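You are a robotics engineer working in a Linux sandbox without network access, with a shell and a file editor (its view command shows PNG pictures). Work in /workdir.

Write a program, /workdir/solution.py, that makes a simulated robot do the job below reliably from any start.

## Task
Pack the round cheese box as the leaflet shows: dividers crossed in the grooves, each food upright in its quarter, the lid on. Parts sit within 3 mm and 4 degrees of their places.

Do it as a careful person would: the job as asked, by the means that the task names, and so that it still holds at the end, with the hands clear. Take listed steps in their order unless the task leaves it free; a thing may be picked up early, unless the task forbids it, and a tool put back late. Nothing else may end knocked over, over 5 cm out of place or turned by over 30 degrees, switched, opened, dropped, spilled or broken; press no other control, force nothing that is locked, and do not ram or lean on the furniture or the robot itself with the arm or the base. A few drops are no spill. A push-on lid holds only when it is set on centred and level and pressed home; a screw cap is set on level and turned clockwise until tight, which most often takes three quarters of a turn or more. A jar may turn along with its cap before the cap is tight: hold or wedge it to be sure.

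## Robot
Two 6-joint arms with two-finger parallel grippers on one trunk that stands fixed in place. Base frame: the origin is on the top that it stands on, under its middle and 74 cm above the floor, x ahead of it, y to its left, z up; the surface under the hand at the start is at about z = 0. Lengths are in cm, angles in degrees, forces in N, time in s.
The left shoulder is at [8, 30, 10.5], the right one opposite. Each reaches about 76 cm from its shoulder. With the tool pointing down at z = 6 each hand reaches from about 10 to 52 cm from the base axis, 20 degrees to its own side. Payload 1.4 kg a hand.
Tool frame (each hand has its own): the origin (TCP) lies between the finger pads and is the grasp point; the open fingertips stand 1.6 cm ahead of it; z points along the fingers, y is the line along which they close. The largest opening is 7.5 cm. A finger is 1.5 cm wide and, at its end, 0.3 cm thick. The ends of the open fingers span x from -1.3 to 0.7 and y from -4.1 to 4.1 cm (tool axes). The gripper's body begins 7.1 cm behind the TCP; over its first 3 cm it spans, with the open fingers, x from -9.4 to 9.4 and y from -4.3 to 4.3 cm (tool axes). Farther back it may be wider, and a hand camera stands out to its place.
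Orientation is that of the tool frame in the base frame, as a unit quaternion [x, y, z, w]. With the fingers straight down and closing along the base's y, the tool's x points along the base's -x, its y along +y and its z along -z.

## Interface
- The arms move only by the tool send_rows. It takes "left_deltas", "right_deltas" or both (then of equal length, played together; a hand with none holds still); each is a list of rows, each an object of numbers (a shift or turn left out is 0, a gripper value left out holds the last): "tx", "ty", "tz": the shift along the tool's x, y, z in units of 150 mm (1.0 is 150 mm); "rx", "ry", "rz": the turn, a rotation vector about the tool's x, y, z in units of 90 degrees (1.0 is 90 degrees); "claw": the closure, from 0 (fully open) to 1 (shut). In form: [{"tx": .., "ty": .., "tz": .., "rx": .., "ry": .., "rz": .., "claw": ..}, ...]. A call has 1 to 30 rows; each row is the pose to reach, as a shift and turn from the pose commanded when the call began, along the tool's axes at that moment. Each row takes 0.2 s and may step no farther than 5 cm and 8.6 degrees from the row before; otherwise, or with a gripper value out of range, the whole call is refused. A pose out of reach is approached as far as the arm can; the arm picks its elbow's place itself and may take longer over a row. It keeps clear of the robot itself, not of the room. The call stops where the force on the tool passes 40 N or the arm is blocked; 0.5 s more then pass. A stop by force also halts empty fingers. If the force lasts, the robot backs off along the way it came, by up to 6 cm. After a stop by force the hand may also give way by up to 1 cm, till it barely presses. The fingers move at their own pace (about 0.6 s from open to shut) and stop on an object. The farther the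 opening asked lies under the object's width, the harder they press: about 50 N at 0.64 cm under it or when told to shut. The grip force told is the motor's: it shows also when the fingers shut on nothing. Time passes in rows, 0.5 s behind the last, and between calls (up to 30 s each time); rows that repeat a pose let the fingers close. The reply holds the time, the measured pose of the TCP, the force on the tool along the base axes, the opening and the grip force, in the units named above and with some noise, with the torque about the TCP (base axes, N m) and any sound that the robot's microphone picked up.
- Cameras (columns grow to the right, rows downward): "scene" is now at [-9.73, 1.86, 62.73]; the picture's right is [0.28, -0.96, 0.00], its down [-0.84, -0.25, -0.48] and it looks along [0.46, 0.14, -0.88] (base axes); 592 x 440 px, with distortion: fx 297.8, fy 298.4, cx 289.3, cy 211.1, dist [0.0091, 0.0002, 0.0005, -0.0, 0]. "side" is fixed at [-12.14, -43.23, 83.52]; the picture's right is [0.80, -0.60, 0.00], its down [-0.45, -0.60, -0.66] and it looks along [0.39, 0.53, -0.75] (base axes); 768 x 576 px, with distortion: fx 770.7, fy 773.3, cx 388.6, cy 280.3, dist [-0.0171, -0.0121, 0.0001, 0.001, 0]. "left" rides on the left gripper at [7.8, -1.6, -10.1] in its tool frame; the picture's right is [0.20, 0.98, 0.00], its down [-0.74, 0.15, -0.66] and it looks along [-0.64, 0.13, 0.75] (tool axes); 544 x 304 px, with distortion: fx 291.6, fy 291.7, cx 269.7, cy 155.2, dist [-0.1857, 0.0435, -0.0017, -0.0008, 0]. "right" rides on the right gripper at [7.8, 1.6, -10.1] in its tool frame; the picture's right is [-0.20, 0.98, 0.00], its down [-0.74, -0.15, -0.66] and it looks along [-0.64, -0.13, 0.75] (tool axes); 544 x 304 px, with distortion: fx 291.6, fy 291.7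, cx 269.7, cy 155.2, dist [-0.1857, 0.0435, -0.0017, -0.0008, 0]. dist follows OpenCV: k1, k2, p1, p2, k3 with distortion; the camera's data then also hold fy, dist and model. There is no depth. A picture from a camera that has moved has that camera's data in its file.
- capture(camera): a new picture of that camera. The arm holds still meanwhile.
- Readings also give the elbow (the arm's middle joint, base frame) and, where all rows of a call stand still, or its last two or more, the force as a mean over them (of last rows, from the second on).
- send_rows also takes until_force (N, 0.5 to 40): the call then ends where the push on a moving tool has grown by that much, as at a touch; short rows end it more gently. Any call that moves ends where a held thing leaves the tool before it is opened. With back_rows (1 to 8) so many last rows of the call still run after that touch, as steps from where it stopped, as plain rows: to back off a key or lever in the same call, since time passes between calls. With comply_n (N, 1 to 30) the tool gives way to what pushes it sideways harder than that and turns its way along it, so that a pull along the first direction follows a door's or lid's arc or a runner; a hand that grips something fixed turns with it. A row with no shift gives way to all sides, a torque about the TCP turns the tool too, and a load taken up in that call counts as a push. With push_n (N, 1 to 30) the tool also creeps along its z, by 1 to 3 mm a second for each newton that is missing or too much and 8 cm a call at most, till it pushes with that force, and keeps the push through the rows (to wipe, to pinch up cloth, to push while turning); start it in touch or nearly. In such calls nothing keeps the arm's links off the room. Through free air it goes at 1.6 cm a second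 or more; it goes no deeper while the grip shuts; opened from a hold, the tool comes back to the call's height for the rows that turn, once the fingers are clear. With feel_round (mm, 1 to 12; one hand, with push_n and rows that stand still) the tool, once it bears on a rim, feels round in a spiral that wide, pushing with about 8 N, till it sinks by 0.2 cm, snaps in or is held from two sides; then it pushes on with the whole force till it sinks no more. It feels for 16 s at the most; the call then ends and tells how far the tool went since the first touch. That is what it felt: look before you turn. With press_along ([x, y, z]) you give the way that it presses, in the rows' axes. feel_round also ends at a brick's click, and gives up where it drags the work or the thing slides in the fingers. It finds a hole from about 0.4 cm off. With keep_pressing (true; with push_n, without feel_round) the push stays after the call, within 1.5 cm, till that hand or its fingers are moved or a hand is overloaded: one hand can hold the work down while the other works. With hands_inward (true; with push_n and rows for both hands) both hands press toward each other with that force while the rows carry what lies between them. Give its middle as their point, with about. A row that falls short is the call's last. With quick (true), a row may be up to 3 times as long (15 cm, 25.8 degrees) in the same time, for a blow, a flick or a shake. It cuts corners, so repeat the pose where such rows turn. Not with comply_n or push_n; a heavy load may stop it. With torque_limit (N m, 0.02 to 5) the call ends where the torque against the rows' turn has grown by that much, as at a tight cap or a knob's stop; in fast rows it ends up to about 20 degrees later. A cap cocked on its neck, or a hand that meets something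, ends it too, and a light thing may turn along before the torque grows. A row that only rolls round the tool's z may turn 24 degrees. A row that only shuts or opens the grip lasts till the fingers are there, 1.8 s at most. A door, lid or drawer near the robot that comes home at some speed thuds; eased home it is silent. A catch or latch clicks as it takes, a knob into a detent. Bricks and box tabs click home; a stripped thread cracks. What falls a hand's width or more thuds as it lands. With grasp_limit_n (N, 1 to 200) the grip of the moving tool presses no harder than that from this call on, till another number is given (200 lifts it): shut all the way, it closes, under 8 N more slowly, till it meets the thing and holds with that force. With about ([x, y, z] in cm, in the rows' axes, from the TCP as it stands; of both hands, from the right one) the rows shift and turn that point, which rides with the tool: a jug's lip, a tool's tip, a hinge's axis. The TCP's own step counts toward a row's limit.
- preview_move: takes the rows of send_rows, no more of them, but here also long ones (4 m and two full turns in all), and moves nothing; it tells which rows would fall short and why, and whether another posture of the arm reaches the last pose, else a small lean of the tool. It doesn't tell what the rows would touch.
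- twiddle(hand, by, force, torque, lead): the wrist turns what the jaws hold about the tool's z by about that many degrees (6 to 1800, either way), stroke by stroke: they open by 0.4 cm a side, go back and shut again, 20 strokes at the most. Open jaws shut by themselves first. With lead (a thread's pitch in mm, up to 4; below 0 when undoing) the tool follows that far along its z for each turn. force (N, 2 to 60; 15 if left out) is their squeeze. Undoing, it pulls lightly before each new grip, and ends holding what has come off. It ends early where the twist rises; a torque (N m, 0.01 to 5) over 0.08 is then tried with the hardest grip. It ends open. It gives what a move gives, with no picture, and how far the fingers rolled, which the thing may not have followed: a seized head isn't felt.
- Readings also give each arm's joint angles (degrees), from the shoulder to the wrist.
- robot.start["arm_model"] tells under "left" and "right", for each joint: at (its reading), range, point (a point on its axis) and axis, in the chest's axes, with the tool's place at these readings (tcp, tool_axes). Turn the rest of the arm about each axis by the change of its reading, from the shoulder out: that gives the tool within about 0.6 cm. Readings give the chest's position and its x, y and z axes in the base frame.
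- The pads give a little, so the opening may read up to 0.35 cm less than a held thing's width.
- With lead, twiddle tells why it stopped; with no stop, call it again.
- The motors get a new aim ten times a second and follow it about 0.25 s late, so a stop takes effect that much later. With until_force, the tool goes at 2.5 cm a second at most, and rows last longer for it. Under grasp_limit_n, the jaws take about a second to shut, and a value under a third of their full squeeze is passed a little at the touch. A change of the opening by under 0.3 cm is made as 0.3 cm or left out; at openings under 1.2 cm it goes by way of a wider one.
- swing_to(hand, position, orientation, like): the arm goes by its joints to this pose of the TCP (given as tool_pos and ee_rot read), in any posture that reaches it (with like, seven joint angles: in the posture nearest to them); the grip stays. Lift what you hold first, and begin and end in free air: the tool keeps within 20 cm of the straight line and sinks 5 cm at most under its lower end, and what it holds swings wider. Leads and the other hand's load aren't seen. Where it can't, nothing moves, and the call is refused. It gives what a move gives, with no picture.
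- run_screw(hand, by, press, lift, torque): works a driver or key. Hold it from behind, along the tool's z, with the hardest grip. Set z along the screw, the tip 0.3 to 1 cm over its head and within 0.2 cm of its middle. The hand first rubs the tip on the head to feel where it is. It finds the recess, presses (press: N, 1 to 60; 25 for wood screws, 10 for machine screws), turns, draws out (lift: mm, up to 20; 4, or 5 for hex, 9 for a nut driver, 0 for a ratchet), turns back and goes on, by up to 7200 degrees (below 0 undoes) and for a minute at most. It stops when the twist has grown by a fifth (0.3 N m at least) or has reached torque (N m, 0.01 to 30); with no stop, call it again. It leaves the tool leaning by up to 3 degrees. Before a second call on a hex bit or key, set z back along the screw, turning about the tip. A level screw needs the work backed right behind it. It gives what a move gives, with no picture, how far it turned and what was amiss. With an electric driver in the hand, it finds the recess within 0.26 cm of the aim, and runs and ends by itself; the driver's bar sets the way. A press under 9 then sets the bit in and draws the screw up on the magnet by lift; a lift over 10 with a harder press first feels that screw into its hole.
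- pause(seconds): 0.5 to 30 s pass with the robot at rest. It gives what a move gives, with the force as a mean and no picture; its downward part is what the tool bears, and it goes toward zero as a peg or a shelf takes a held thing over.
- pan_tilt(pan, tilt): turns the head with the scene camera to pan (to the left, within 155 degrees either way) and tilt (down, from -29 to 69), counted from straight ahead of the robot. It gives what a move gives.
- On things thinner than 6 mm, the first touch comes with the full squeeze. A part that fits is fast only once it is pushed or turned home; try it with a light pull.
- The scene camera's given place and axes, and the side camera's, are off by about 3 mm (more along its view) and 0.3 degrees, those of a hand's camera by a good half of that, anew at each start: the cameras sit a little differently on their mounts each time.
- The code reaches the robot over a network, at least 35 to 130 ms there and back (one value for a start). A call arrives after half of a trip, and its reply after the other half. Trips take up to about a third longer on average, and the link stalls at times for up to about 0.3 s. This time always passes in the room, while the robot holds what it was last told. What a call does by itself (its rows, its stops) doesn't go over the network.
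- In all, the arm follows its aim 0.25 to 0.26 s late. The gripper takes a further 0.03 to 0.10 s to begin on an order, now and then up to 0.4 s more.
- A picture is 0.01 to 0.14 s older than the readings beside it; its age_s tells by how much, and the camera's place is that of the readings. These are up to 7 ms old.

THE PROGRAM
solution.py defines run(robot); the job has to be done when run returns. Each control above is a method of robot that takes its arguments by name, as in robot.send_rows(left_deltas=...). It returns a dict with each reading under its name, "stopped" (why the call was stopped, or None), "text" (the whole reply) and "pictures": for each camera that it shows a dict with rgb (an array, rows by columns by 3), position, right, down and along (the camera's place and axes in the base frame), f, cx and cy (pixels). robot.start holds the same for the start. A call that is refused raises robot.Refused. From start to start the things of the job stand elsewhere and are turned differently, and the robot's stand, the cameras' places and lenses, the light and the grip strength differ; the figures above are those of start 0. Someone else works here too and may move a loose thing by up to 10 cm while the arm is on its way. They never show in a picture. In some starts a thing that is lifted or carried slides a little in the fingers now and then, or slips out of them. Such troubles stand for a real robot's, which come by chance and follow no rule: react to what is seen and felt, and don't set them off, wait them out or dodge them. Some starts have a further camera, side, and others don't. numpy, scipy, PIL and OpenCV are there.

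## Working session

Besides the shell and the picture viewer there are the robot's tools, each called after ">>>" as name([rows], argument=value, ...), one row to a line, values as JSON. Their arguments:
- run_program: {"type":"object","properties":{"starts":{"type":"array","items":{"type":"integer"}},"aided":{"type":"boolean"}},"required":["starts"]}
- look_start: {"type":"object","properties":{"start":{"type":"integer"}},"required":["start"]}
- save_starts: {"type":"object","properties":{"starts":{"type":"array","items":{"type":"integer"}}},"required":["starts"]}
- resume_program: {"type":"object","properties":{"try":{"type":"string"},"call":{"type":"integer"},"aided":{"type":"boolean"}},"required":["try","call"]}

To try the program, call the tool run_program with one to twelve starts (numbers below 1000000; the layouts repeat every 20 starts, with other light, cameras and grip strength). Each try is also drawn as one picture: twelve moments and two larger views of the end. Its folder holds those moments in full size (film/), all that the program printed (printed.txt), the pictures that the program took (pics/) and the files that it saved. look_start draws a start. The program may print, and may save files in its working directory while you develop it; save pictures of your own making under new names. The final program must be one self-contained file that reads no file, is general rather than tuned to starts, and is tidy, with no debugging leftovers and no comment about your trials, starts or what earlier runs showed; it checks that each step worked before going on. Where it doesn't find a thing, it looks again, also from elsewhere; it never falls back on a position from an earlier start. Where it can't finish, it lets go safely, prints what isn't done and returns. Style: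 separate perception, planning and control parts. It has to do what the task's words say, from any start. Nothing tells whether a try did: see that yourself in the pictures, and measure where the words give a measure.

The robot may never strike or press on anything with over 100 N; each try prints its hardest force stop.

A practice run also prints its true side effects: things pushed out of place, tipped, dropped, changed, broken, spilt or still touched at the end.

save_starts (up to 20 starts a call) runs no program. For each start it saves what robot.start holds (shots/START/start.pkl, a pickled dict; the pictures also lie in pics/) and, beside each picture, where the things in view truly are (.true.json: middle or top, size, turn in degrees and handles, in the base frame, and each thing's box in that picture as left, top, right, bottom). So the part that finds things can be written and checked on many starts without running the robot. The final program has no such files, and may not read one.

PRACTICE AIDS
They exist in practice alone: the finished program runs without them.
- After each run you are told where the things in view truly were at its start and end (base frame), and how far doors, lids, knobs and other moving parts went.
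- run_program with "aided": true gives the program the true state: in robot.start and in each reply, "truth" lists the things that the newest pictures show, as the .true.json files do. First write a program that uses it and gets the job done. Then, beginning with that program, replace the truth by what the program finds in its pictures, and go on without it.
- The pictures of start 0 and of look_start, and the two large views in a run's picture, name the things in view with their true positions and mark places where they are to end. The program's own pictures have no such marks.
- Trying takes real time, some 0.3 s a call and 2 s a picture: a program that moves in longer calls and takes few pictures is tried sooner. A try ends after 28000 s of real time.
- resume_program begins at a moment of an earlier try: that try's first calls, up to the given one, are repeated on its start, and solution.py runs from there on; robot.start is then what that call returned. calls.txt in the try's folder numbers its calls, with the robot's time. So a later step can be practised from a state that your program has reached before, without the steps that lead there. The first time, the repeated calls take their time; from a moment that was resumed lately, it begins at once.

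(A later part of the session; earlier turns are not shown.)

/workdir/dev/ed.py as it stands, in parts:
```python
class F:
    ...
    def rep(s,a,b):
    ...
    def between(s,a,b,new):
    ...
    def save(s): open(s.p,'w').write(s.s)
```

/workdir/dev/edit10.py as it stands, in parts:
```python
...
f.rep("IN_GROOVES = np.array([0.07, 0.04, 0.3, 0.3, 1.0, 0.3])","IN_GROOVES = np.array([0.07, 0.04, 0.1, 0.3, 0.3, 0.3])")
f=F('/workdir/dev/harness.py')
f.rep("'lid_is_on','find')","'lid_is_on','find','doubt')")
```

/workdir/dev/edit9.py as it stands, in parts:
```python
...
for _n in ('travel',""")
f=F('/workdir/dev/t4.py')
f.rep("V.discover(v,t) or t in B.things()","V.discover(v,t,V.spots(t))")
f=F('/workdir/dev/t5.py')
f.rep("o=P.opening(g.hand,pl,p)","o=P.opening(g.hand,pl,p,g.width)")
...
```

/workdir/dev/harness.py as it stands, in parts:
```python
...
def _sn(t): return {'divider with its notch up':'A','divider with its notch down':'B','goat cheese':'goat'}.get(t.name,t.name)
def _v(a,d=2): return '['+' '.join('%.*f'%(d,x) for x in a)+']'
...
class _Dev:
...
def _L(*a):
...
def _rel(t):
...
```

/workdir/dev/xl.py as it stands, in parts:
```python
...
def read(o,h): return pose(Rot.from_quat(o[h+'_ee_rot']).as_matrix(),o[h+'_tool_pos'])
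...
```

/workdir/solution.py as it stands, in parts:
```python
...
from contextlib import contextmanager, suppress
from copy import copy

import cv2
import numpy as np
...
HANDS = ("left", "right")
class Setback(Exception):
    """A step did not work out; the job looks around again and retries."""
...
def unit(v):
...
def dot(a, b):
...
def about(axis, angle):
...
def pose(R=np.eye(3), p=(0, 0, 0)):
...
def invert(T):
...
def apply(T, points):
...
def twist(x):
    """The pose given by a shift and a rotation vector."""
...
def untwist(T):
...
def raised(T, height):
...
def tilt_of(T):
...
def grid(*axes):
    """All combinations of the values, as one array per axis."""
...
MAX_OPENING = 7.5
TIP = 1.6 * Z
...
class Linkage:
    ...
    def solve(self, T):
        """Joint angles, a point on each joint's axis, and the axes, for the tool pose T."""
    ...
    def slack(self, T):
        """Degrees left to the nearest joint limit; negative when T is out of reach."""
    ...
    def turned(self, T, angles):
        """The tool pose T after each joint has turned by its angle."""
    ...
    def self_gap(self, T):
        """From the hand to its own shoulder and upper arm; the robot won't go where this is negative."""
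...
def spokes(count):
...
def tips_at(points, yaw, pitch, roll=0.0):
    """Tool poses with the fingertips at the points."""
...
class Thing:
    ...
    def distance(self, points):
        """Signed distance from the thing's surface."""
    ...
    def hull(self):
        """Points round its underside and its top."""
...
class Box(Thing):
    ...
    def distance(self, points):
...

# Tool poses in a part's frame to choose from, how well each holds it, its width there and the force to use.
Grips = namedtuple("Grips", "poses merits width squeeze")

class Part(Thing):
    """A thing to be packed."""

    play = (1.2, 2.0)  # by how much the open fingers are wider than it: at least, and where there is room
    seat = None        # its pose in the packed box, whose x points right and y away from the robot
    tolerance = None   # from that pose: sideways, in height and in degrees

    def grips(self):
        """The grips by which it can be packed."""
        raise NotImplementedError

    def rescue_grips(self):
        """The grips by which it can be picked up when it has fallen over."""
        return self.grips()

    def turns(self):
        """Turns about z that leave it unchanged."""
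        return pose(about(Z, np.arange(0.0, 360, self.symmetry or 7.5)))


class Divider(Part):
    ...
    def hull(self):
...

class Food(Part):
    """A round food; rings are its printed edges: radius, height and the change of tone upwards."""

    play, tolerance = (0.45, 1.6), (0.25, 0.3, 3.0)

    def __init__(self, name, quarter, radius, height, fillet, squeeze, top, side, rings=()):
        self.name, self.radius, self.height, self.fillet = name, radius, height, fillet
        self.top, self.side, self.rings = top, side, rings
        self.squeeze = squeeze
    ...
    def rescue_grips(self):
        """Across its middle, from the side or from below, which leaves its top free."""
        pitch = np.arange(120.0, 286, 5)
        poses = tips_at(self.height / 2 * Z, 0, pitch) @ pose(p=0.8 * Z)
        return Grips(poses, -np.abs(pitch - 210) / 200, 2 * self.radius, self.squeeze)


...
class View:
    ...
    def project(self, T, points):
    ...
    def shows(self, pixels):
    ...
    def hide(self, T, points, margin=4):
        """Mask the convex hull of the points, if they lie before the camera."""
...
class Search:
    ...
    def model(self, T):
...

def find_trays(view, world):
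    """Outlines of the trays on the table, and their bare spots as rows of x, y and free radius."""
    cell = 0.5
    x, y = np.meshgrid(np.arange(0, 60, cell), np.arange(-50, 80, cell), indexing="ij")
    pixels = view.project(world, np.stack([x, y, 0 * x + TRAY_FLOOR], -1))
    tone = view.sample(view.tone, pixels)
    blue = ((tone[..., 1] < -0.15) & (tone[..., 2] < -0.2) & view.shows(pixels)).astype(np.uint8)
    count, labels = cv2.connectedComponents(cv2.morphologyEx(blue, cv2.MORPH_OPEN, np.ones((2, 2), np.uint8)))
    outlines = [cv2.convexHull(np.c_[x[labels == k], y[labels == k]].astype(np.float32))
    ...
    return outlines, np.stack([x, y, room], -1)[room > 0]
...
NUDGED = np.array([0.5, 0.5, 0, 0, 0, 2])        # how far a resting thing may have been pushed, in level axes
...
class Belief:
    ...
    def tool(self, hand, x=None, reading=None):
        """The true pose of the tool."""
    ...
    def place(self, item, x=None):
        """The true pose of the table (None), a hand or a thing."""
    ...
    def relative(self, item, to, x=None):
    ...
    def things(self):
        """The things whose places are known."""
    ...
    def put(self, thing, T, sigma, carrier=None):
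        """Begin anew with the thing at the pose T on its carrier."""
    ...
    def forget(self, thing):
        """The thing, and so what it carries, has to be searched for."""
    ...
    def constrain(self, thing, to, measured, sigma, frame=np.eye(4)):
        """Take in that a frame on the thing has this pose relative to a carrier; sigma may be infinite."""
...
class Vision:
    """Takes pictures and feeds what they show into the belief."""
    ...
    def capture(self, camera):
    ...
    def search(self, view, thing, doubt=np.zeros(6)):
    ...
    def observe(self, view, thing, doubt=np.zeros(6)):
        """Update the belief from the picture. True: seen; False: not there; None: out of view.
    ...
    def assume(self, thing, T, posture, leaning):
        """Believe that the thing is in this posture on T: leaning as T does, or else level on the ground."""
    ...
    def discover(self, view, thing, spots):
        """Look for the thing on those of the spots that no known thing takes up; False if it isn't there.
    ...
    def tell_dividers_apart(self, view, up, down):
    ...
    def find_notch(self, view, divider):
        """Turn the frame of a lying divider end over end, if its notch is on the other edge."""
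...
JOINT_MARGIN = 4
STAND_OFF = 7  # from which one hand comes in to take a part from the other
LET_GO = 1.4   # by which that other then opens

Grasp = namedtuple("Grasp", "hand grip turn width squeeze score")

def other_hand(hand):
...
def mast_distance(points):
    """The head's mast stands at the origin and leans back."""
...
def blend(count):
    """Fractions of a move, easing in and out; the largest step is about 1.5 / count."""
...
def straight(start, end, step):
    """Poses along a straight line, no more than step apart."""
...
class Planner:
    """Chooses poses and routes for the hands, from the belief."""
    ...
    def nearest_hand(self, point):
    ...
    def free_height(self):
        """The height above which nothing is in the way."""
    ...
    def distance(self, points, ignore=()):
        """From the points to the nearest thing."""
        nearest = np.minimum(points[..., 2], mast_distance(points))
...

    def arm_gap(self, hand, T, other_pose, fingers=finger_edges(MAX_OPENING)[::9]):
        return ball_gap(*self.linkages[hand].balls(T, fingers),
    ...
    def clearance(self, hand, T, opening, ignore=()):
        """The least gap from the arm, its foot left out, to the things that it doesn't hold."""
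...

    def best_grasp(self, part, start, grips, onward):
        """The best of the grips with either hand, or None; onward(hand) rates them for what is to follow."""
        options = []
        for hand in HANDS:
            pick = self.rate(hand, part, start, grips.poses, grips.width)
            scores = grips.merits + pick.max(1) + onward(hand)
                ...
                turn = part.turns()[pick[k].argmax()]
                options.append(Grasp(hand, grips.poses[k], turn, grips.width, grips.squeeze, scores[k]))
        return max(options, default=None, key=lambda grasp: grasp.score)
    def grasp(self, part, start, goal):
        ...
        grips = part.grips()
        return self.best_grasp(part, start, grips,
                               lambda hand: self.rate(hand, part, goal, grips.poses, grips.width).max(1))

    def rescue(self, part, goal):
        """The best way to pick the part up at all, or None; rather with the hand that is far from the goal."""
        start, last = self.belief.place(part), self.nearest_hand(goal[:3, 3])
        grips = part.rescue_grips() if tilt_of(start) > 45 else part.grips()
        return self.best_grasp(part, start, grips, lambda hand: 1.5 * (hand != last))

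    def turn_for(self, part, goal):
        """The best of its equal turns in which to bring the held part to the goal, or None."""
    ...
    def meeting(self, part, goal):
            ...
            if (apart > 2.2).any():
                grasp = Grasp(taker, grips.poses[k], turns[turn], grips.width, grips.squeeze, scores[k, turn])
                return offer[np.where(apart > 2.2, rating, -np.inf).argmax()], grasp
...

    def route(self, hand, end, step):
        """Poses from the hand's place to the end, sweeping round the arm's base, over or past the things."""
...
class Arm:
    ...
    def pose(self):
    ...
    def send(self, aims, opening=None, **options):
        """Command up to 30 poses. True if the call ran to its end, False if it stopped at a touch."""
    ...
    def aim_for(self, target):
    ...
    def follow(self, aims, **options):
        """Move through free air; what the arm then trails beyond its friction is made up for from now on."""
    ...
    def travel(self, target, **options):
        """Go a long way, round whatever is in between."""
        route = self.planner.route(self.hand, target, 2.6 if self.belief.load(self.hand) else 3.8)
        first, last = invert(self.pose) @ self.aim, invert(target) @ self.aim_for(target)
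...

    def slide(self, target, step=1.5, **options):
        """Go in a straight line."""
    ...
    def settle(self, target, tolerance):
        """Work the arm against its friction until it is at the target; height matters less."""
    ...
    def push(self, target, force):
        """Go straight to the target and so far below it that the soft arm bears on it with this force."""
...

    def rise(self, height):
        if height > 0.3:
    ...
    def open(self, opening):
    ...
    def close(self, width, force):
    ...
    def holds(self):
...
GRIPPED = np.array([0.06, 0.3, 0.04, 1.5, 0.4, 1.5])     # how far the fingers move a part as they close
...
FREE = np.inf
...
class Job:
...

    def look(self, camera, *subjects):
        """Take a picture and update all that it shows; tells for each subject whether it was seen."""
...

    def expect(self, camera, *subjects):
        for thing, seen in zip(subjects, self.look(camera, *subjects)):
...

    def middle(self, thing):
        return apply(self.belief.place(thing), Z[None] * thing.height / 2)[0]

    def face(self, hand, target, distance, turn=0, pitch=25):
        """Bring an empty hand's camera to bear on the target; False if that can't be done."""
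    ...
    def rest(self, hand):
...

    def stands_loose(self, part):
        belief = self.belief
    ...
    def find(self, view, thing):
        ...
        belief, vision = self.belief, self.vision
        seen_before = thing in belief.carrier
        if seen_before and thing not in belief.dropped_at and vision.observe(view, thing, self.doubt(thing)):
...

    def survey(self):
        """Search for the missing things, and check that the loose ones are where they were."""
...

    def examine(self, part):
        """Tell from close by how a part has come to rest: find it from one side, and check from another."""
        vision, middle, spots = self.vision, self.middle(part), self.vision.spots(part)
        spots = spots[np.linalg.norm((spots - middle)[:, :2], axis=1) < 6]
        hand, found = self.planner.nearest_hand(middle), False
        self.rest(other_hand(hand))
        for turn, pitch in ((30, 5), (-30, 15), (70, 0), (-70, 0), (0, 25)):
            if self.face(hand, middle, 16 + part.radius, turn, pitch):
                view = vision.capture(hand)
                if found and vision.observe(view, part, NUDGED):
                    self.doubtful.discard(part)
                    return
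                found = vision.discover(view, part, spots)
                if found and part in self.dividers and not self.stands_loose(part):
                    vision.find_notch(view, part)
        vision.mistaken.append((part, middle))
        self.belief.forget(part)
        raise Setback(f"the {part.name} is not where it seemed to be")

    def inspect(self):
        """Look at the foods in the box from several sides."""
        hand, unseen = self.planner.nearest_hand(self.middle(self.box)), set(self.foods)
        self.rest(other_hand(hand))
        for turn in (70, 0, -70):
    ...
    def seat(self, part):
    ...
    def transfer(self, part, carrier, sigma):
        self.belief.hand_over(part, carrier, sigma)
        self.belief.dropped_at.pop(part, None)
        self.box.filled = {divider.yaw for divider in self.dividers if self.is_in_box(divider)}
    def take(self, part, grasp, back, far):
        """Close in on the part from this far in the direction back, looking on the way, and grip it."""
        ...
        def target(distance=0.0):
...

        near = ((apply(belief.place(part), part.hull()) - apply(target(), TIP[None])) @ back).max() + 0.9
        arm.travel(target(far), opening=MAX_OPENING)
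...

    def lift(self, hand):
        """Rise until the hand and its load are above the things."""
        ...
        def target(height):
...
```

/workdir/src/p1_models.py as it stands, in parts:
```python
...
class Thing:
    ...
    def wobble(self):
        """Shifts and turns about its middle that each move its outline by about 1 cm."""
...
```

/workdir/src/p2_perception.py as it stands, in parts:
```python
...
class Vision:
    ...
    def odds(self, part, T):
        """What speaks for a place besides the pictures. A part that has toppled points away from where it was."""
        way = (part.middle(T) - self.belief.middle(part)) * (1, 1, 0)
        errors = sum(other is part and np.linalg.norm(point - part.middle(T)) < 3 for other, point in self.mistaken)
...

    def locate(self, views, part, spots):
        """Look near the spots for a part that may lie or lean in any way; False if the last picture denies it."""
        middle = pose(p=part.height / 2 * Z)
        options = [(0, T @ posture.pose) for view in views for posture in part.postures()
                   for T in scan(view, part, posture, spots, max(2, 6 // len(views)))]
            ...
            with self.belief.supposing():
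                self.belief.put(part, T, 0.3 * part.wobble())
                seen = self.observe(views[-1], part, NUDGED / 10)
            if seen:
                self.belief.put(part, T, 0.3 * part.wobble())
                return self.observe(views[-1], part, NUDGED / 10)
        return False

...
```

```bash
cd /workdir/dev; for f in harness.py x7.py x8.py ed.py show.sh mv.py build.py eps.py w2.py t4.py t5.py rp.py st.py; do echo "#### $f"; cat $f; done
```

```text
#### harness.py
# ---------------- dev harness (not part of the final program)
import pickle, time, traceback, functools
TN={'box':'round cheese box','divider with its notch up':'notched divider A','divider with its notch down':'notched divider B','cheddar':'waxed cheddar truckle','crackers':'cracker stack','goat cheese':'herb goat cheese','jar':'fig chutney jar','lid':'round box lid','leaflet':'picnic cheese box leaflet'}
def _sn(t): return {'divider with its notch up':'A','divider with its notch down':'B','goat cheese':'goat'}.get(t.name,t.name)
def _v(a,d=2): return '['+' '.join('%.*f'%(d,x) for x in a)+']'
def _T(T):
    return _v(T[:3,3])+'y%.1f p%.1f r%.1f'%tool_angles(T)
class _Dev:
    f=None;log=[];job=None;npic=0;im=None;truth={};depth=0;t=0;ncall=0
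def _L(*a):
    print(' '*_Dev.depth+' '.join(map(str,a)),file=_Dev.f,flush=True)
class _Robot:
    def __init__(s,r):
        s.r=r;s.start=r.start;s.Refused=r.Refused;_Dev.log.append(('start',{},r.start));s.note(r.start)
    def note(s,o):
        _Dev.t=o.get('time',_Dev.t)
        if o.get('truth'):
            for x in o['truth']['things'] if isinstance(o['truth'],dict) else o['truth']:
                n=x['name']
                if n=='notched divider': n+=' A' if x['tilt']<90 else ' B'
                _Dev.truth[n]=x
    def __getattr__(s,n):
        f=getattr(s.r,n)
        def g(**k):
            _Dev.ncall+=1
            try: o=f(**k)
            except s.Refused as e:
                _L('REFUSED',n,e);raise
            _Dev.log.append((n,k,o));s.note(o)
            if n=='send_rows':
                h='left' if 'left_deltas' in k else 'right';rows=k[h+'_deltas']
                extra=[l for l in o['text'].split('\n') if any(w in l for w in ('sound','heard','reach','short','thud','click'))]
                _L('#%d t%.0f'%(_Dev.ncall,o['time']),h[0],len(rows),'rows',{a:b for a,b in k.items() if 'deltas' not in a} or '',rows[0].get('claw',''),'rd',_T(read_tool(o,h)),'F',_v(o[h+'_wrist_force'],0),'w',o[h+'_grip_width'],o[h+'_finger_force'],o['stopped'] or '',extra or '')
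            return o
        return g
def _flush():
    if _Dev.im is not None: cv2.imwrite('v%03d.jpg'%_Dev.npic,_Dev.im,[1,92]);_Dev.im=None
def _wrap(cls,name,after=None):
    f=getattr(cls,name)
    @functools.wraps(f)
    def g(s,*a,**k):
        _L('>',name,*[_sn(x) if isinstance(x,Thing) else x if isinstance(x,(str,float,int)) else _T(x) if getattr(x,'shape',0)==(4,4) else '%s %s'%(x.hand,_T(x.grip)) if isinstance(x,Grasp) else '' for x in a])
        _Dev.depth+=1
        try: r=f(s,*a,**k)
        except Setback as e:
            if not hasattr(e,'told'): e.told=1;_L('SETBACK',e)
            raise
        finally: _Dev.depth-=1
        if after: after(s,r,*a)
        return r
    setattr(cls,name,g)
_view=Vision.view
def _view2(s,c,p):
    _flush();_Dev.npic+=1;v=_view(s,c,p);im=p['rgb'][...,::-1].copy();im[v.free==0]=im[v.free==0]//4*3
    _Dev.im=cv2.resize(im,None,fx=1.5,fy=1.5,interpolation=cv2.INTER_CUBIC);_L('PIC',_Dev.npic,c,'#%d'%_Dev.ncall);return v
Vision.view=_view2
_run=Search.run
def _run2(s,r):
    _Dev.fit=(s,_run(s,r));return _Dev.fit[1]
Search.run=_run2
def _true(t):
    x=_Dev.truth.get(TN[t.name])
    return x and (np.array(x['centre']),x['yaw'],x['tilt'])
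def _rel(t):
    j=_Dev.job;B=j.belief
    if j.box not in B.carrier or t is j.leaflet or t not in B.carrier: return ''
    T=B.relative(t,j.box) if t is not j.box else B.place(t);c=apply(T,Z[None]*t.height/2)[0];s='est %s tilt%.1f'%(_v(c),tilt_of(T))+(' yaw%.1f'%heading(T[:,0]) if t.symmetry or t is j.box else '')
    a,b=_true(t),_true(j.box)
    if a and b:
        if t is j.box: s+=' TRUE %s yaw%s'%(_v(a[0],1),a[1])
        else: s+=' err %s tilt%s'%(_v(c-(a[0]-b[0]*(1,1,0))@B.place(j.box)[:3,:3]),a[2])
    return s
_obs=Vision.observe
def _obs2(s,view,thing,doubt=np.zeros(6)):
    _Dev.fit=(None,None);r=_obs(s,view,thing,doubt);se,f=_Dev.fit
    if f is not None:
        e=se.model(f.pose)[0];q=view.project(f.pose,e[:,:3]);q=q[view.shows(q)]
        for a in q: cv2.circle(_Dev.im,tuple(np.round((a+.5)*1.5-.5).astype(int)),0 if r else 1,(0,255,0) if r else (0,0,255),-1)
        off=untwist(invert(se.expected)@f.pose)
        if doubt.any() or not r: _L('  obs',_sn(thing),'ok' if r else 'FAIL','n%d q%.2f c%.2f'%(f.edges_seen,f.edges_found,f.colour),'off',_v(off[:3]),_v(off[3:],1),_rel(thing))
    elif doubt.any(): _L('  obs',_sn(thing),'out of view')
    return r
Vision.observe=_obs2
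_disc=Vision.discover
def _disc2(s,view,thing,spots):
    r=_disc(s,view,thing,spots)
    if r:
        e=s.search(view,thing);q=view.project(e.expected,e.model(e.expected)[0][:,:3])
        for a in q[view.shows(q)]: cv2.circle(_Dev.im,tuple(np.round((a+.5)*1.5-.5).astype(int)),0,(255,0,255),-1)
    _L('  DISCOVER',_sn(thing),r and _v(apply(s.belief.place(thing),Z[None]*thing.height/2)[0])+_v(s.belief.place(thing)[:3,2]),r and _rel(thing));return r
Vision.discover=_disc2
for _n in ('travel','slide','open','close','push','back_off'): _wrap(Arm,_n)
_wrap(Arm,'settle',lambda s,r,T,*a:_L('  settled',_v(s.pose[:3,3]-T[:3,3]),_v(untwist(invert(T)@s.pose)[3:],1)))
for _n in [n for n in vars(Job) if callable(getattr(Job,n)) and n not in ('__init__','look','expect','middle','tool_over','goal','misfit','run','is_packed','rest','face','missing','stands_loose','fits','seat','turn_for','vantages','check_hold','lift','is_in_box','transfer','holder','is_held_well','lid_is_on','find','doubt')]:
    _wrap(Job,_n,(lambda s,r,p,*a:(_L('PACKED',_sn(p),_v(s.misfit(p)),_rel(p)),_Dev.sum.append('%s %.2f/%.2f/%.1f'%(_sn(p)[:2],*s.misfit(p))))) if _n=='pack' else None)
def run(robot):
    _Dev.f=open('dev.txt','w');_Dev.log=[];_Dev.sum=[];_Dev.joint=[];_Dev.npic=_Dev.ncall=_Dev.depth=0;_Dev.truth={};t0=time.process_time()
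    try:
        _Dev.job=Job(_Robot(robot));_Dev.job.run()
    except Exception:
        _L(traceback.format_exc());print(traceback.format_exc()[-120:])
    finally:
        _flush();B=_Dev.job.belief
        for k in B.slots:
            if isinstance(k,tuple): _L(k,_v(B.value(k,None)))
        print(' '.join(_Dev.sum),'t%.0f cpu%.0f pics%d calls%d'%(_Dev.t,time.process_time()-t0,_Dev.npic,_Dev.ncall))
        pickle.dump(_Dev.log,open('log.pkl','wb'))
#### x7.py
_ch=Job.check_hold
def _ch2(self,part,*also):
    B=self.belief
    if not hasattr(self,'_todo'):
        self._rnd=np.random.default_rng(int(abs(B.reading['left'][0,3])*1000))
        self._todo={self.dividers[self._rnd.integers(2)],*[self.foods[k] for k in self._rnd.permutation(4)[:2]]}
        if self._rnd.random()<.5: self._todo.add(self.lid)
    if part in self._todo:
        self._todo.discard(part);arm=self.holder(part)
        if part in self.foods: arm.slide(raised(arm.pose,1.5)@pose(about(Y,-self._rnd.choice([45,55]))))
        elif part in self.dividers: arm.slide(arm.pose@pose(about(Z,self._rnd.choice([-1,1])*self._rnd.choice([8,20]))))
        else: arm.slide(pose(p=np.r_[self._rnd.uniform(-2,2,2),0])@arm.pose)
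        _L('SABOTAGE',_sn(part));arm.open(arm.span+.8)
    return _ch(self,part,*also)
Job.check_hold=_ch2
#### x8.py
_ch=Job.check_hold
def _ch2(self,part,*also):
    B=self.belief
    if not hasattr(self,'_todo'):
        self._rnd=np.random.default_rng(int(abs(B.reading['left'][0,3])*1000))
        self._todo=[*self.dividers,*self.dividers];self._n=0
    if part in self._todo and not also and self.is_held_well(part) and tilt_of(B.place(part))<30:
        self._todo.remove(part);arm=self.holder(part);r=self._rnd;k=r.integers(5)
        if k==1: arm.slide(pose(p=np.r_[r.uniform(-.5,.5,2),0])@arm.pose@pose(about(Z,r.uniform(-8,8))))
        if k==2: arm.slide(arm.pose@pose(about(Z,r.choice([-1,1])*r.choice([8,20]))))
        if k==3: arm.slide(arm.pose@pose(about(X,r.uniform(-8,8))@about(Y,r.uniform(-10,10))))
        if k==4:
            f=r.uniform(.15,1);v=(B.place(self.box)[:3,3]-B.place(part)[:3,3])*(1,1,0)
            T=pose(p=f*v)@arm.pose
            if self.planner.freedom(arm.hand,T)>0: arm.travel(T)
        _L('SABOTAGE',_sn(part),k);arm.open(arm.span+.8)
    return _ch(self,part,*also)
Job.check_hold=_ch2
_ex=Job.examine
def _ex2(self,part):
    B,V=self.belief,self.vision;t=_true(part);mid=self.middle(part)
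    if self._n<len([1 for l in open('dev.txt') if 'SABOTAGE' in l]):
        self._n+=1;ep={'part':self.parts.index(part),'views':[],'first':mid}
        def shot(c):
            o=V.robot.capture(camera=c);v=V.view(c,o['pictures'][c])
            for th in B.things():
                if th not in (part,self.leaflet): V.observe(v,th)
            ep['views'].append((c,o['pictures'][c],pickle.dumps((B.mean,B.cov,B.reading,B.opening,B.head)),[x for x in o['truth']]))
        shot('scene')
        D=[np.array(x['centre']) for x in ep['views'][0][3] if x['name'].startswith('notched')]
        if D:
            oth=self.middle([d for d in self.dividers if d is not part][0]);c=max(D,key=lambda c:np.linalg.norm(c-oth));ep['true']=c
            if np.linalg.norm(c-mid)>5: mid=c
        hand=self.planner.nearest_hand(mid);self.rest(other_hand(hand))
        for turn,pitch in ((-70,5),(-35,10),(0,15),(35,10),(70,5)):
            if self.face(hand,mid,26,turn,pitch): shot(hand)
        ep['call']=_Dev.ncall
        import copy as _c
        ep['belief']={'slots':{(k.name if isinstance(k,Thing) else k):v for k,v in B.slots.items()},'carrier':{k.name:getattr(v,'name',v) for k,v in B.carrier.items()},'anchor':{k.name:v for k,v in B.anchor.items()},'dropped':{k.name:v for k,v in B.dropped_at.items()},'filled':set(self.box.filled),'trays':V.trays,'origin':self.origins.get(part),'start':_Dev.log[0][2]}
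        pickle.dump(ep,open('ep%d.pkl'%self._n,'wb'))
    return _ex(self,part)
Job.examine=_ex2
_pk=Job.pack
class _End(Exception): pass
def _pk2(self,part):
    if part in self.foods: raise _End
    return _pk(self,part)
Job.pack=_pk2
Job.give_up=lambda s:0
ATTEMPTS=7
#### ed.py
class F:
    def __init__(s,n):
        import glob
        s.p=glob.glob(f'/workdir/src/p{n}*.py')[0] if isinstance(n,int) else n;s.s=open(s.p).read()
    def rep(s,a,b):
        assert s.s.count(a)==1,(a,s.s.count(a));s.s=s.s.replace(a,b);s.save();return s
    def between(s,a,b,new):
        assert s.s.count(a)==1,(a,s.s.count(a))
        i=s.s.index(a);j=s.s.index(b,i+1) if b else len(s.s);s.s=s.s[:i]+new+s.s[j:];s.save();return s
    def save(s): open(s.p,'w').write(s.s)
#### show.sh
#!/bin/bash
# show.sh run from-pattern [lines]
grep -v "^(" /workdir/runs/$1/dev.txt | grep -v "> slide\|> open\|> travel\|> close\|^  File\|^    [a-z_ ].*self\.\|~~" | awk "/$2/{p=1} p" | cut -c1-185 | head -${3:-100}
#### mv.py
import sys
from mont import mont
run=sys.argv[1];ids=[]
for a in sys.argv[4:]:
    ids+=list(range(int(a.split('-')[0]),int(a.split('-')[-1])+1))
mont(['/workdir/runs/%s/v%03d.jpg'%(run,i) for i in ids],int(sys.argv[2]),'/workdir/dev/m0.png',float(sys.argv[3]),ids)
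#### build.py
import glob,sys
src=''.join(open(f).read() for f in sorted(glob.glob('/workdir/src/p*.py'))).rstrip()+'\n'
open('/workdir/dev/sol.py','w').write(src)
if len(sys.argv)>1:
    if sys.argv[1]!='final':
        for f in sys.argv[1:]: src+='\n\n'+open(f'/workdir/dev/{f}.py').read()
    open('/workdir/solution.py','w').write(src)
#### eps.py
import pickle,glob,numpy as np,sol,cv2
from sol import *
np.set_printoptions(precision=2,suppress=True,linewidth=200)
def load(f):
    ep=pickle.load(open(f,'rb'));b=ep['belief']
    class R: start=b['start']
    job=Job(R);B=job.belief;N={t.name:t for t in (job.box,job.leaflet,*job.parts)}
    g=lambda k:N.get(k,k) if isinstance(k,str) else k
    B.slots={g(k):v for k,v in b['slots'].items()};B.carrier={g(k):g(v) for k,v in b['carrier'].items()};B.anchor={g(k):v for k,v in b['anchor'].items()}
    B.dropped={g(k) for k in b['dropped']};job.box.filled=b['filled'];job.box.grooves_known=True;job.vision.trays=b['trays']
    part=job.parts[ep['part']];job.origins[part]=b['origin'];views=[]
    for c,p,st,tr in ep['views']:
        B.mean,B.cov,B.reading,B.opening,B.head=pickle.loads(st)
        views.append(job.vision.view(c,p));views[-1].rgb=p['rgb']
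    return job,part,views,ep
def files(p='016'): return sorted(glob.glob('/workdir/runs/%s*/ep*.pkl'%p))
#### w2.py
from eps import *
import time,sys
for f in files(sys.argv[3] if len(sys.argv)>3 else '016')[int(sys.argv[1])::int(sys.argv[2])]:
    job,part,views,ep=load(f);V=job.vision;B=job.belief;t0=time.time()
    tr=[x for x in ep['views'][0][3] if np.allclose(x['centre'],ep['true'])][0]
    def rep():
        T=B.place(part);return 'err %s tilt %.0f/%d yaw %.0f'%(B.middle(part)-ep['true'],tilt_of(T),tr['tilt'],wrap(heading(T[:,0])-tr['yaw'],180))
    with B.supposing():
        B.mean,B.cov,B.reading,B.opening,B.head=pickle.loads(ep['views'][0][2])
        B.put(part,raised(job.origins[part],6),np.ones(6));B.forget(part)
        v=V.view('scene',ep['views'][0][1])
        for o in job.parts[:-1]:
            if o in B.things() and len(sys.argv)<5: v.hide(invert(v.pose)@B.place(o),o.hull(),1)
        r=V.locate([v],part,V.spots(part));s='%s scene %s %s'%(f[18:31],r,rep());c=B.middle(part)
    if np.linalg.norm(c-ep['true'])>5: c=ep['true']
    spots=V.spots(part);spots=spots[np.linalg.norm((spots-c)[:,:2],axis=1)<6]
    r=V.locate(views,part,spots);V.find_notch(views,part)
    print(s,'| multi',r,rep(),'notch',np.array([V.notch_height(v,part) for v in views])*(1 if part.notch_up else -1),'dir',(B.place(part)[:3,2]*(1 if part.notch_up else -1)).round(1),'%.0fs'%(time.time()-t0),flush=True)
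#### t4.py
from sol import *
import sol,common,time,sys
from dbg import *
np.set_printoptions(precision=1,suppress=True,linewidth=200)
for s in range(20):
    st,th=common.load(s)
    B=Belief(st,{h:Linkage(st,h) for h in HANDS});V=Vision(None,B)
    box=Box();parts=leaflet_steps();things=[box,Leaflet()]+parts
    t0=time.time();v=V.view('scene',st['pictures']['scene']);V.trays,V.bare=find_trays(v,invert(B.camera("scene")))
    ok=[V.discover(v,t,V.spots(t)) for t in things]
    V.tell_dividers_apart(v,*parts[:2]);line=''
    for t,o in zip(things,ok):
        if not o: line+=' MISSING '+t.name;continue
        T=B.place(t);e=T[:2,3]-th[TN[t.name]]['centre'][:2]
        if t.name=='leaflet': line+=' leaf%s'%e
        elif np.linalg.norm(e)>.9 or abs(T[2,3]-th[TN[t.name]]['foot_top_z'][0])>.1: line+=' BAD %s %s z%.1f'%(t.name,e,T[2,3])
    print(s,'%.1fs'%(time.time()-t0),len(V.trays),'%.2f %.2f'%tuple(V.notch_height(v,d) for d in parts[:2]),line)
#### t5.py
from sol import *
import sol,common,time,sys
from dbg import *
np.set_printoptions(precision=1,suppress=True,linewidth=200)
for s in range(20):
    st,th=common.load(s)
    B=Belief(st,{h:Linkage(st,h) for h in HANDS});P=Planner(B)
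    box=Box();parts=leaflet_steps();leaf=Leaflet()
    for t in [box,leaf]+parts:
        x=th[TN[t.name]];T=pose(about(Z,x['yaw']),x['centre'][:2]+[x['foot_top_z'][0]])
        if t is leaf: T=T@pose(p=-9.3*Y)
        B.put(t,T,[.1]*6)
    line='';t0=time.time()
    for p in parts:
        goal=B.place(box)@p.seat;g=P.grasp(p,B.place(p),goal)
        if g is None: line+=' | %s NONE'%p.name[:4]
        else:
            pk=B.place(p)@g.turn@g.grip;B.put(p,B.tool(g.hand)@invert(g.grip),[.1]*6);B.hand_over(p,g.hand);B.opening[g.hand]=g.width
            pl=goal@P.turn_for(p,goal)@g.grip;tip=apply(g.grip,Z[None]*1.6)[0];o=P.opening(g.hand,pl,p,g.width)
            line+=' |%s d%.1f %d p%d c%.2f+%.1f f%.1f'%(g.hand[0].upper(),p.height-tip[2],tool_angles(pl)[0],round(tool_angles(pl)[1]),P.clearance(g.hand,pl,o,[p]),o-g.width,P.freedom(g.hand,pl))
        B.put(p,goal,[.1]*6);B.hand_over(p,box)
    print(s,'|'.join(line.split('|')[3:7]))
print(time.time()-t0,[P.freedom(h,P.rest_pose(h)) for h in HANDS])
#### rp.py
"state(run, call): job (with the CURRENT code's classes) just before that call, and the log"
import pickle,os,numpy as np,sol
class Stop(BaseException): pass
def _raw(run,upto):
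    log=pickle.load(open(f'/workdir/runs/{run}/log.pkl','rb'))
    src=open(f'/workdir/runs/{run}/solution.py').read();code=src.split('# ---------------- dev harness')[0]
    ns={'_L':lambda *a:0,'_sn':lambda t:t.name,'_Dev':type('D',(),{'log':log})};exec(code,ns)
    if "open('log.pkl','wb'))" in src: exec(src.split("open('log.pkl','wb'))")[1],ns)
    class R:
        start=log[0][2];i=0
        class Refused(Exception): pass
        def __getattr__(s,n):
            def g(**k):
                if R.i+1>=upto or R.i+1>=len(log): raise Stop
                R.i+=1;assert log[R.i][0]==n,(R.i,n,log[R.i][0]);return log[R.i][2]
            return g
    ns['print']=lambda *a:0
    job=ns['Job'](R())
    try: job.run()
    except Stop: pass
    return job,log
def state(run,call):
    fn=f'/tmp/st_{run}_{call}.pkl'
    if not os.path.exists(fn):
        job,log=_raw(run,call)
        for o in [job,job.belief,job.vision,job.planner,job.box,job.leaflet,*job.parts,*job.arms.values(),*job.belief.linkages.values()]:
            o.__class__=getattr(sol,type(o).__name__)
            if hasattr(o,'robot'): o.robot=None
        pickle.dump((job,log[call][2]),open(fn,'wb'))
    job,o=pickle.load(open(fn,'rb'))
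    for old,new in zip(job.parts,sol.leaflet_steps()): vars(old).update(vars(new))
    return job,o
def draw(view,B,V,thing,rgb,name=None,im=None):
    import cv2
    im=cv2.resize(rgb[...,::-1],None,fx=1.5,fy=1.5,interpolation=cv2.INTER_CUBIC) if im is None else im
    e=V.search(view,thing);q=view.project(e.expected,e.model(e.expected)[0][:,:3])
    for a in q[view.shows(q)]: cv2.circle(im,tuple(np.round((a+.5)*1.5-.5).astype(int)),1,(255,0,255),-1)
    if name: cv2.imwrite(name,im)
    return im
#### st.py
import re,glob,sys,collections,numpy as np
D=collections.defaultdict(list)
for f in sorted(sum([glob.glob('/workdir/runs/%s*/dev.txt'%p) for p in sys.argv[1:]],[])):
    cam=None;ctx=''
    for l in open(f):
        m=re.match(r'\s*PIC (\d+) (\w+)',l)
        if m: cam='scene' if m[2]=='scene' else 'hand';pic=m[1]
        m=re.match(r'\s*obs (\w+) (ok|FAIL) n(\d+) q([\d.]+) c([\w.]+)',l)
        if m: D[m[1],cam].append((m[2]=='ok',int(m[3]),float(m[4]),float(m[5]),f.split('/')[3]+':'+pic))
for k in sorted(D):
    a=np.array([x[:4] for x in D[k]]);ok=a[:,0]>0
    print(k,'n',len(a),'fail',(~ok).sum(),'q%',np.percentile(a[ok,2],[1,5,50]).round(2),'c%',np.nanpercentile(a[ok,3],[1,5,50]).round(2),'| colour-only fails',[(x[2],x[3],x[4]) for x in D[k] if not x[0] and x[2]>.55 and x[3]<.3][:3], sum(1 for x in D[k] if not x[0] and x[2]>.55 and x[3]<.3))
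```

```bash
cd /workdir/dev; cat > e.py <<'EOF'
from ed import F
f=F(1)
f.between('# Tool poses in a part','class Part(Thing)','''# Tool poses in a part's frame to choose from, how well each holds it, its width there, the force to use,
# and by how many degrees it may sway about the tool's x.
Grips = namedtuple("Grips", "poses merits width squeeze sway", defaults=[0.25])


''')
f.rep('''    def rescue_grips(self):
        """The grips by which it can be picked up when it has fallen over."""
        return self.grips()
''','''    def rescue_grips(self):
        """Further kinds of grips, by which it can be picked up when it has fallen over."""
        return []
''')
f.between('''    def rescue_grips(self):
        """From one long edge''','class Food(Part)','''    def on_face(self, poses):
        """Into its own frame, from one that lies on either of its faces with x along it and z up."""
        flat = pose(about(X, -90), self.height / 2 * Z)
        return flat @ np.concatenate([poses, pose(about(Z, 180)) @ poses])

    def rescue_grips(self):
        """By its lower edge, or from one long edge to the other."""
        upright = self.grips()
        offset, pitch, skew = grid((-1.6, 1.6), np.arange(-10.0, 41, 10), np.arange(-24.0, 25, 8))
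        across = pose(about(X, skew)) @ tips_at(np.outer(offset, X), 0, pitch)
        across[:, :3, 3] += across[:, :3, 2] * (0.25 + np.abs(skew) / 26)[:, None]
        merits = -np.abs(pitch - 5) / 40 - np.abs(skew) / 16
        return [upright._replace(poses=pose(about(X, 180), self.height * Z) @ upright.poses),
                Grips(self.on_face(across), np.tile(merits, 2), self.height, 12, 5)]

    def touches(self):
        """Both fingertips on a face, a little apart."""
        offset, pitch = grid((-1.2, -0.6, 0, 0.6, 1.2), np.arange(-10.0, 51, 10))
        poses = tips_at(np.outer(offset, Y) + self.width * Z, 90, pitch)
        return Grips(self.on_face(poses), np.tile(-np.abs(offset) / 2 - np.abs(pitch) / 60, 2), 4, 0)


''')
f.rep("return Grips(poses, -np.abs(pitch - 210) / 200, 2 * self.radius, self.squeeze)","return [Grips(poses, -np.abs(pitch - 210) / 200, 2 * self.radius, self.squeeze)]")

f=F(2)
f.rep('''    def locate(self, views, part, spots):
        """Look near the spots for a part that may lie or lean in any way; False if the last picture denies it."""
        middle = pose(p=part.height / 2 * Z)
''','''    def without_twins(self, view, part):
        """The view, with the known parts of this kind masked."""
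        view = copy(view)
        view.free = view.free.copy()
        for other in self.belief.things():
            if type(other) is type(part) and other is not part:
                view.hide(invert(view.pose) @ self.belief.place(other), other.hull(), 1)
        return view

    def try_out(self, view, part, T):
        """Believe that the part is at about T, and test that in the picture."""
        if isinstance(part, Food) and tilt_of(T) < 8 and T[2, 3] < 1:
            self.assume(part, T)
        else:
            self.belief.put(part, T, 0.3 * part.wobble())
        return self.observe(view, part, NUDGED / 10)

    def locate(self, views, part, spots):
        """Look near the spots for a part that may lie or lean in any way; False if the last picture denies it."""
        middle, last = pose(p=part.height / 2 * Z), views[-1]
        views = [self.without_twins(view, part) for view in views]
''')
f.rep('''                self.belief.put(part, T, 0.3 * part.wobble())
                seen = self.observe(views[-1], part, NUDGED / 10)
            if seen:
                self.belief.put(part, T, 0.3 * part.wobble())
                return self.observe(views[-1], part, NUDGED / 10)
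''','''                seen = self.try_out(last, part, T)
            if seen:
                self.try_out(last, part, T)
                return True
''')

f=F(3)
f.rep('''Grasp = namedtuple("Grasp", "hand grip turn width squeeze score")''','''DRAG = 2.0     # how far a divider is pulled when it lies too close to something

Grasp = namedtuple("Grasp", "hand grip turn kind score")  # kind is the Grips that grip is one of''')
f.rep('''LET_GO = 1.4   # by which that other then opens

DRAG''','''LET_GO = 1.4   # by which that other then opens
DRAG''')
f.between('''        """From the points to the nearest thing."""''','    def arm_gap','''        return np.minimum(self.belief.distance(points, ignore), mast_distance(points))

''')
f.rep("Grasp(hand, grips.poses[k], turn, grips.width, grips.squeeze, scores[k])","Grasp(hand, grips.poses[k], turn, grips, scores[k])")
f.rep("Grasp(taker, grips.poses[k], turns[turn], grips.width, grips.squeeze, scores[k, turn])","Grasp(taker, grips.poses[k], turns[turn], grips, scores[k, turn])")
f.rep("def best_grasp(self, part, start, grips, onward):","def best_grasp(self, part, start, kinds, onward):")
f.rep('''        """The best of the grips with either hand, or None; onward(hand) rates them for what is to follow."""
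        options = []
        for hand in HANDS:
''','''        """The best grip of these kinds with either hand, or None; onward(hand) rates what is to follow."""
        options = []
        for hand, grips in product(HANDS, kinds):
''')
f.rep("return self.best_grasp(part, start, grips,\n","return self.best_grasp(part, start, [grips],\n")
f.between('''        grips = part.rescue_grips() if''','    def turn_for','''        kinds = [part.grips()] + part.rescue_grips() * bool(tilt_of(start) > 30)
        return self.best_grasp(part, start, kinds, lambda hand: 1.5 * (hand != last))

    def drag(self, divider):
        """How to touch a lying divider, or None, and which way to pull it for more room and easier reach."""
        start, ways = self.belief.place(divider), DRAG * spokes(24)
        hulls = apply(start, divider.hull()) + ways[:, None] + 1.5 * Z
        room = np.minimum(self.distance(hulls, [divider]), 1.5)
        reach = np.min([np.linalg.norm(hulls.mean(1) - self.linkages[hand].base, axis=1) for hand in HANDS], 0)
        scores = room.min(1) + room.mean(1) - np.abs(reach - 30) / 10 + self.variety * self.random.random(len(ways)) / 4
        return self.best_grasp(divider, start, [divider.touches()], lambda hand: 0), ways[scores.argmax()]

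''')
f.between('    def route(self, hand, end, step):',None,'''    def shortfall(self, hand, readings):
        """By how much a path keeps less room than it should, or than its ends do."""
        belief, linkage, load = self.belief, self.linkages[hand], self.belief.load(hand)
        T = belief.tool(hand, reading=readings)
        margins = [self.clearance(hand, T, belief.opening[hand]) - 1.2,
                   self.arm_gap(hand, T, belief.tool(other_hand(hand))) - 3,
                   (linkage.slack(readings) - JOINT_MARGIN) / 3, 2 * (linkage.self_gap(readings) - 0.5)]
        if load:
            margins.append(self.distance(apply(T @ belief.relative(load, hand), load.hull()), [load]).min(-1) - 1)
        return sum(min(0, m[0], m[-1]) - min(0, m.min()) for m in margins)

    def route(self, hand, start, end, step):
        """Poses to command from the start to the end: the joints turn evenly, with the least detour that is clear."""
        linkage, samples = self.linkages[hand], np.linspace(0, 1, 31)
        turns = linkage.solve(end)[0] - linkage.solve(start)[0]
        halfway = linkage.turned(start, turns / 2)
        sizes = np.r_[0, np.geomspace(1.5, 16, 60)][:, None]
        shifts = sizes * unit(self.random.standard_normal((len(sizes), 3)) + 1.5 * Z)
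        detours = linkage.solve(pose(p=shifts) @ halfway)[0] - linkage.solve(halfway)[0]

        def path(s, detour):
            return linkage.turned(start, np.outer(s, turns) + np.outer(np.sin(np.pi * s), detour))

        least, best = 1.3, None
        for detour in detours:
            short = self.shortfall(hand, path(samples, detour))
            if short < least - 0.1:
                least, best = short, detour
            if least < 0.15:
                break
        if best is None:
            raise Setback(f"there is no clear route for the {hand} hand")
        T = path(samples, best)
        moves = np.linalg.norm(untwist(invert(T[:-1]) @ T[1:]).reshape(-1, 2, 3), axis=-1)
        return path(blend(int(1.5 * len(moves) * (moves / (step, 7)).max()) + 2), best)


''')
F(0).rep("from copy import copy\n","from copy import copy\nfrom itertools import product\n")
f=F(4)
f.between('''        route = self.planner.route(self.hand, target''','    def slide','''        step = 2.6 if self.belief.load(self.hand) else 3.8
        self.follow(self.planner.route(self.hand, self.aim, self.aim_for(target), step), **options)

''')
f.rep('''    def rise(self, height):''','''    def stroke(self, shift):
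        """Move along what it bears on."""
        self.send(straight(self.aim, pose(p=shift) @ self.aim, 0.4))

    def rise(self, height):''')

f=F(5)
f.between('    def look(self, camera, *subjects):','    def expect','''    def read(self, view, *subjects):
        """Update all that the picture shows; tells for each subject whether it was seen."""
        belief, seen = self.belief, {}
        others = [thing for thing in belief.things()
                  if thing not in (*subjects, self.leaflet, *self.doubtful) and belief.carrier[thing] not in HANDS]
        for thing in sorted([*others, *subjects], key=lambda thing: thing is not self.box):
            doubt = self.doubt(thing) * (thing in subjects)
            seen[thing] = self.vision.observe(view, thing, doubt)
            if seen[thing] is False and thing in subjects:
                seen[thing] = self.vision.observe(view, thing, 3 * doubt) or False
        return [seen[thing] for thing in subjects]

    def look(self, camera, *subjects):
        return self.read(self.vision.capture(camera), *subjects)

''')
f.between('    def middle(self, thing):','    def face','')
f.s=f.s.replace('self.middle(','self.belief.middle(');f.save()
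f.between('''        seen_before = thing in belief.carrier''','    def survey','''        seen_before, dropped = thing in belief.carrier, thing in belief.dropped
        if seen_before and not dropped and vision.observe(view, thing, self.doubt(thing)):
            belief.lost.discard(thing)
        elif seen_before and thing in self.parts:
            if vision.locate([view], thing, vision.spots(thing)):
                self.doubtful.add(thing)
        elif vision.discover(view, thing):
            if thing is self.box:
                self.box.grooves_known = False
                self.calibrated.clear()
            if thing in self.dividers and all(divider in belief.things() for divider in self.dividers):
                vision.tell_dividers_apart(view, *self.dividers)

''')
f.between('    def stands_loose','    def find','')
f.between('    def examine(self, part):','    def inspect','''    def examine(self, part):
        """Tell from several sides how a part has come to rest, and check that from one more."""
        belief, vision = self.belief, self.vision
        middle, spots = belief.middle(part), vision.spots(part)
        hand = self.planner.nearest_hand(middle)
        self.rest(other_hand(hand))
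        views = []
        for camera, turn in (("scene", None), (hand, -70), (hand, 70), (hand, 35), (hand, -25)):
            if camera == "scene" or self.face(hand, middle, 26, turn, 15 - abs(turn) / 7):
                views.append(vision.capture(camera))
                self.read(views[-1])
        if vision.locate(views, part, spots[np.linalg.norm((spots - middle)[:, :2], axis=1) < 6]):
            if part in self.dividers:
                vision.find_notch(views, part)
            self.face(hand, belief.middle(part), 16 + part.radius, 20, 25)
            if self.look(hand, part)[0]:
                self.doubtful.discard(part)
                return
        vision.mistaken.append((part, middle))
        belief.forget(part)
        raise Setback(f"the {part.name} is not where it seemed to be")

''')
f.rep("self.belief.dropped_at.pop(part, None)","self.belief.dropped.discard(part)")
f.between('''        near = ((apply(belief.place(part), part.hull())''','    def lift','''        width, squeeze, sway = grasp.kind.width, grasp.kind.squeeze, grasp.kind.sway
        near = ((apply(belief.place(part), part.hull()) - apply(target(), TIP[None])) @ back).max() + 0.9
        arm.travel(target(far), opening=MAX_OPENING)
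        self.expect(hand, part)
        opening = self.planner.opening(hand, target(), part, width)
        arm.slide(target(near), opening=opening)
        self.expect(hand, part)
        arm.settle(target(near), (opening - width) / 8)
        arm.slide(target(), 0.8)
        arm.settle(target(), 0.13)
        blocked = dot(arm.pose[:3, 3] - target()[:3, 3], back) > 0.6
        if not blocked:
            arm.close(width, squeeze)
        if blocked or not arm.holds():
            arm.open(opening)
            if belief.carrier[part] not in HANDS:
                belief.forget(part)
            raise Setback(f"the fingers did not get hold of the {part.name}")
        self.transfer(part, hand, GRIPPED + (0, 0, 0, sway, 0, 0))
        slid = twist(untwist(belief.relative(part, hand) @ grasp.grip) * (1, 0, 1, 0, 1, 0))
        belief.constrain(part, hand, slid, [FREE, 0.02, FREE, sway, FREE, 0.25], grasp.grip)

    def way_in(self, part, grasp):
        """From which direction, and from how far, to close in on a resting part."""
        T = self.belief.place(part) @ grasp.turn @ grasp.grip
        back = unit(Z - T[2, 1] * T[:3, 1]) if abs(T[2, 1]) < 0.6 else -T[:3, 2]
        return back, min((self.planner.free_height() + 0.5 - apply(T, TIP[None])[0, 2]) / max(back[2], 0.1), 12)

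    def pull_free(self, divider):
        """Drag a lying divider, by the fingertips on its face, to where the fingers can go round it."""
        touch, way = self.planner.drag(divider)
        if touch is not None:
            arm, T = self.arms[touch.hand], self.belief.place(divider) @ touch.turn @ touch.grip
            self.rest(other_hand(touch.hand))
            arm.travel(raised(T, self.planner.free_height()), opening=touch.kind.width + divider.play[0])
            arm.slide(raised(T, 0.6))
            arm.settle(raised(T, 0.6), 0.2)
            arm.push(T, 6)
            arm.stroke(way)
            self.lift(touch.hand)

    def pick(self, part):
        """Grip the part where it rests, if possible in a way that also does for its seat."""
        belief, planner = self.belief, self.planner
        if part in self.doubtful:
            self.examine(part)
        self.origins[part] = origin = belief.place(part)
        grasp = planner.grasp(part, origin, self.seat(part)) or planner.rescue(part, self.seat(part))
        if grasp is None:
            self.doubtful.add(part)
            if part in self.dividers:
                self.pull_free(part)
            raise Setback(f"no hand could get at the {part.name}")
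        self.rest(other_hand(grasp.hand))
        self.take(part, grasp, *self.way_in(part, grasp))

''')
f=F('/workdir/dev/harness.py')
f.between('_disc=Vision.discover','for _n in (\'travel\'','''def _found(name,k):
    f=getattr(Vision,name)
    def g(s,*a):
        r=f(s,*a);thing=a[1];view=a[0][-1] if k else a[0]
        if r:
            e=s.search(view,thing);q=view.project(e.expected,e.model(e.expected)[0][:,:3])
            for a in q[view.shows(q)]: cv2.circle(_Dev.im,tuple(np.round((a+.5)*1.5-.5).astype(int)),0,(255,0,255),-1)
        _L('  '+name.upper(),_sn(thing),r and _v(s.belief.middle(thing))+_v(s.belief.place(thing)[:3,2]),r and _rel(thing));return r
    setattr(Vision,name,g)
_found('discover',0);_found('locate',1)
_rt=Planner.route
def _rt2(s,hand,a,b,step):
    t0=time.process_time();T=_rt(s,hand,a,b,step);sh=s.shortfall(hand,np.concatenate([a[None],T]))
    if sh>.15 or time.process_time()-t0>.4: _L('ROUTE short %.2f cpu %.1f'%(sh,time.process_time()-t0))
    return T
Planner.route=_rt2
''')
f.rep("'find','doubt')","'find','doubt','read','way_in')")
f=F('/workdir/dev/x8.py')
f.s=f.s.replace('self.middle(','B.middle(').replace("{k.name:v for k,v in B.dropped_at.items()}","{k.name for k in B.dropped}");f.save()
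f=F('/workdir/dev/t4.py')
f.rep('find_trays(v,invert(B.camera("scene")))','find_trays(v)').rep("V.discover(v,t,V.spots(t))","V.discover(v,t)")
F('/workdir/dev/t5.py').s
import re
p='/workdir/dev/t5.py';s=open(p).read().replace('g.width','g.kind.width');open(p,'w').write(s)
EOF
python e.py && python build.py harness && python -c "import ast;ast.parse(open('/workdir/solution.py').read())" && (timeout 550 python t4.py > t4.txt & timeout 550 python t5.py | tail -8; wait; cat t4.txt)
```

```text
13 L d1.3 -39 p10 c0.21+0.6 f2.6 |L d1.3 50 p10 c0.35+0.8 f2.3 |R d1.3 88 p35 c0.01+0.5 f2.7 |R d1.3 50 p25 c0.44+1.1 f3.0 
14 L d1.3 -51 p20 c0.21+0.5 f3.9 |L d1.3 38 p10 c0.35+0.8 f2.5 |L d1.3 -51 p25 c0.21+0.6 f0.9 |R d1.3 38 p20 c0.39+0.9 f2.8 
15 L d1.3 -2 p30 c0.00+0.5 f4.4 |L d1.3 35 p20 c0.33+0.8 f2.7 |R d1.3 72 p30 c0.07+0.5 f3.1 |R d1.3 35 p20 c0.39+0.9 f2.9 
16 L d1.3 -40 p30 c-0.06+0.5 f4.4 |L d1.3 49 p20 c0.33+0.8 f2.2 |L d1.3 -40 p35 c0.14+0.5 f2.3 |R d1.3 49 p20 c0.39+0.9 f3.3 
17 L d1.3 9 p35 c0.02+0.5 f4.2 |L d1.3 47 p20 c0.33+0.8 f2.4 |R d1.3 84 p30 c0.05+0.5 f3.7 |R d1.3 47 p20 c0.39+0.9 f3.3 
18 L d1.3 -55 p15 c0.24+0.6 f3.3 |L d1.3 33 p10 c0.35+0.8 f2.7 |L d1.3 -55 p20 c0.20+0.6 f1.2 |R d1.3 33 p30 c0.36+0.9 f2.4 
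19 L d1.3 -50 p10 c0.21+0.6 f2.8 |L d1.3 39 p10 c0.35+0.8 f2.8 |L d1.3 -50 p20 c0.20+0.6 f2.3 |L d1.3 39 p20 c0.39+0.9 f1.9 
6.39438533782959 [np.float64(0.6667928141823628), np.float64(1.6754980754424966)]Traceback (most recent call last):
  File "/workdir/dev/t4.py", line 10, in <module>
    ok=[V.discover(v,t) for t in things]
        ~~~~~~~~~~^^^^^
  File "/workdir/dev/sol.py", line 1180, in discover
    options += [fit] * is_sound(fit)
               ~~~~~~^~~~~~~~~~~~~~~
TypeError: can't multiply sequence by non-int of type 'numpy.bool'
```

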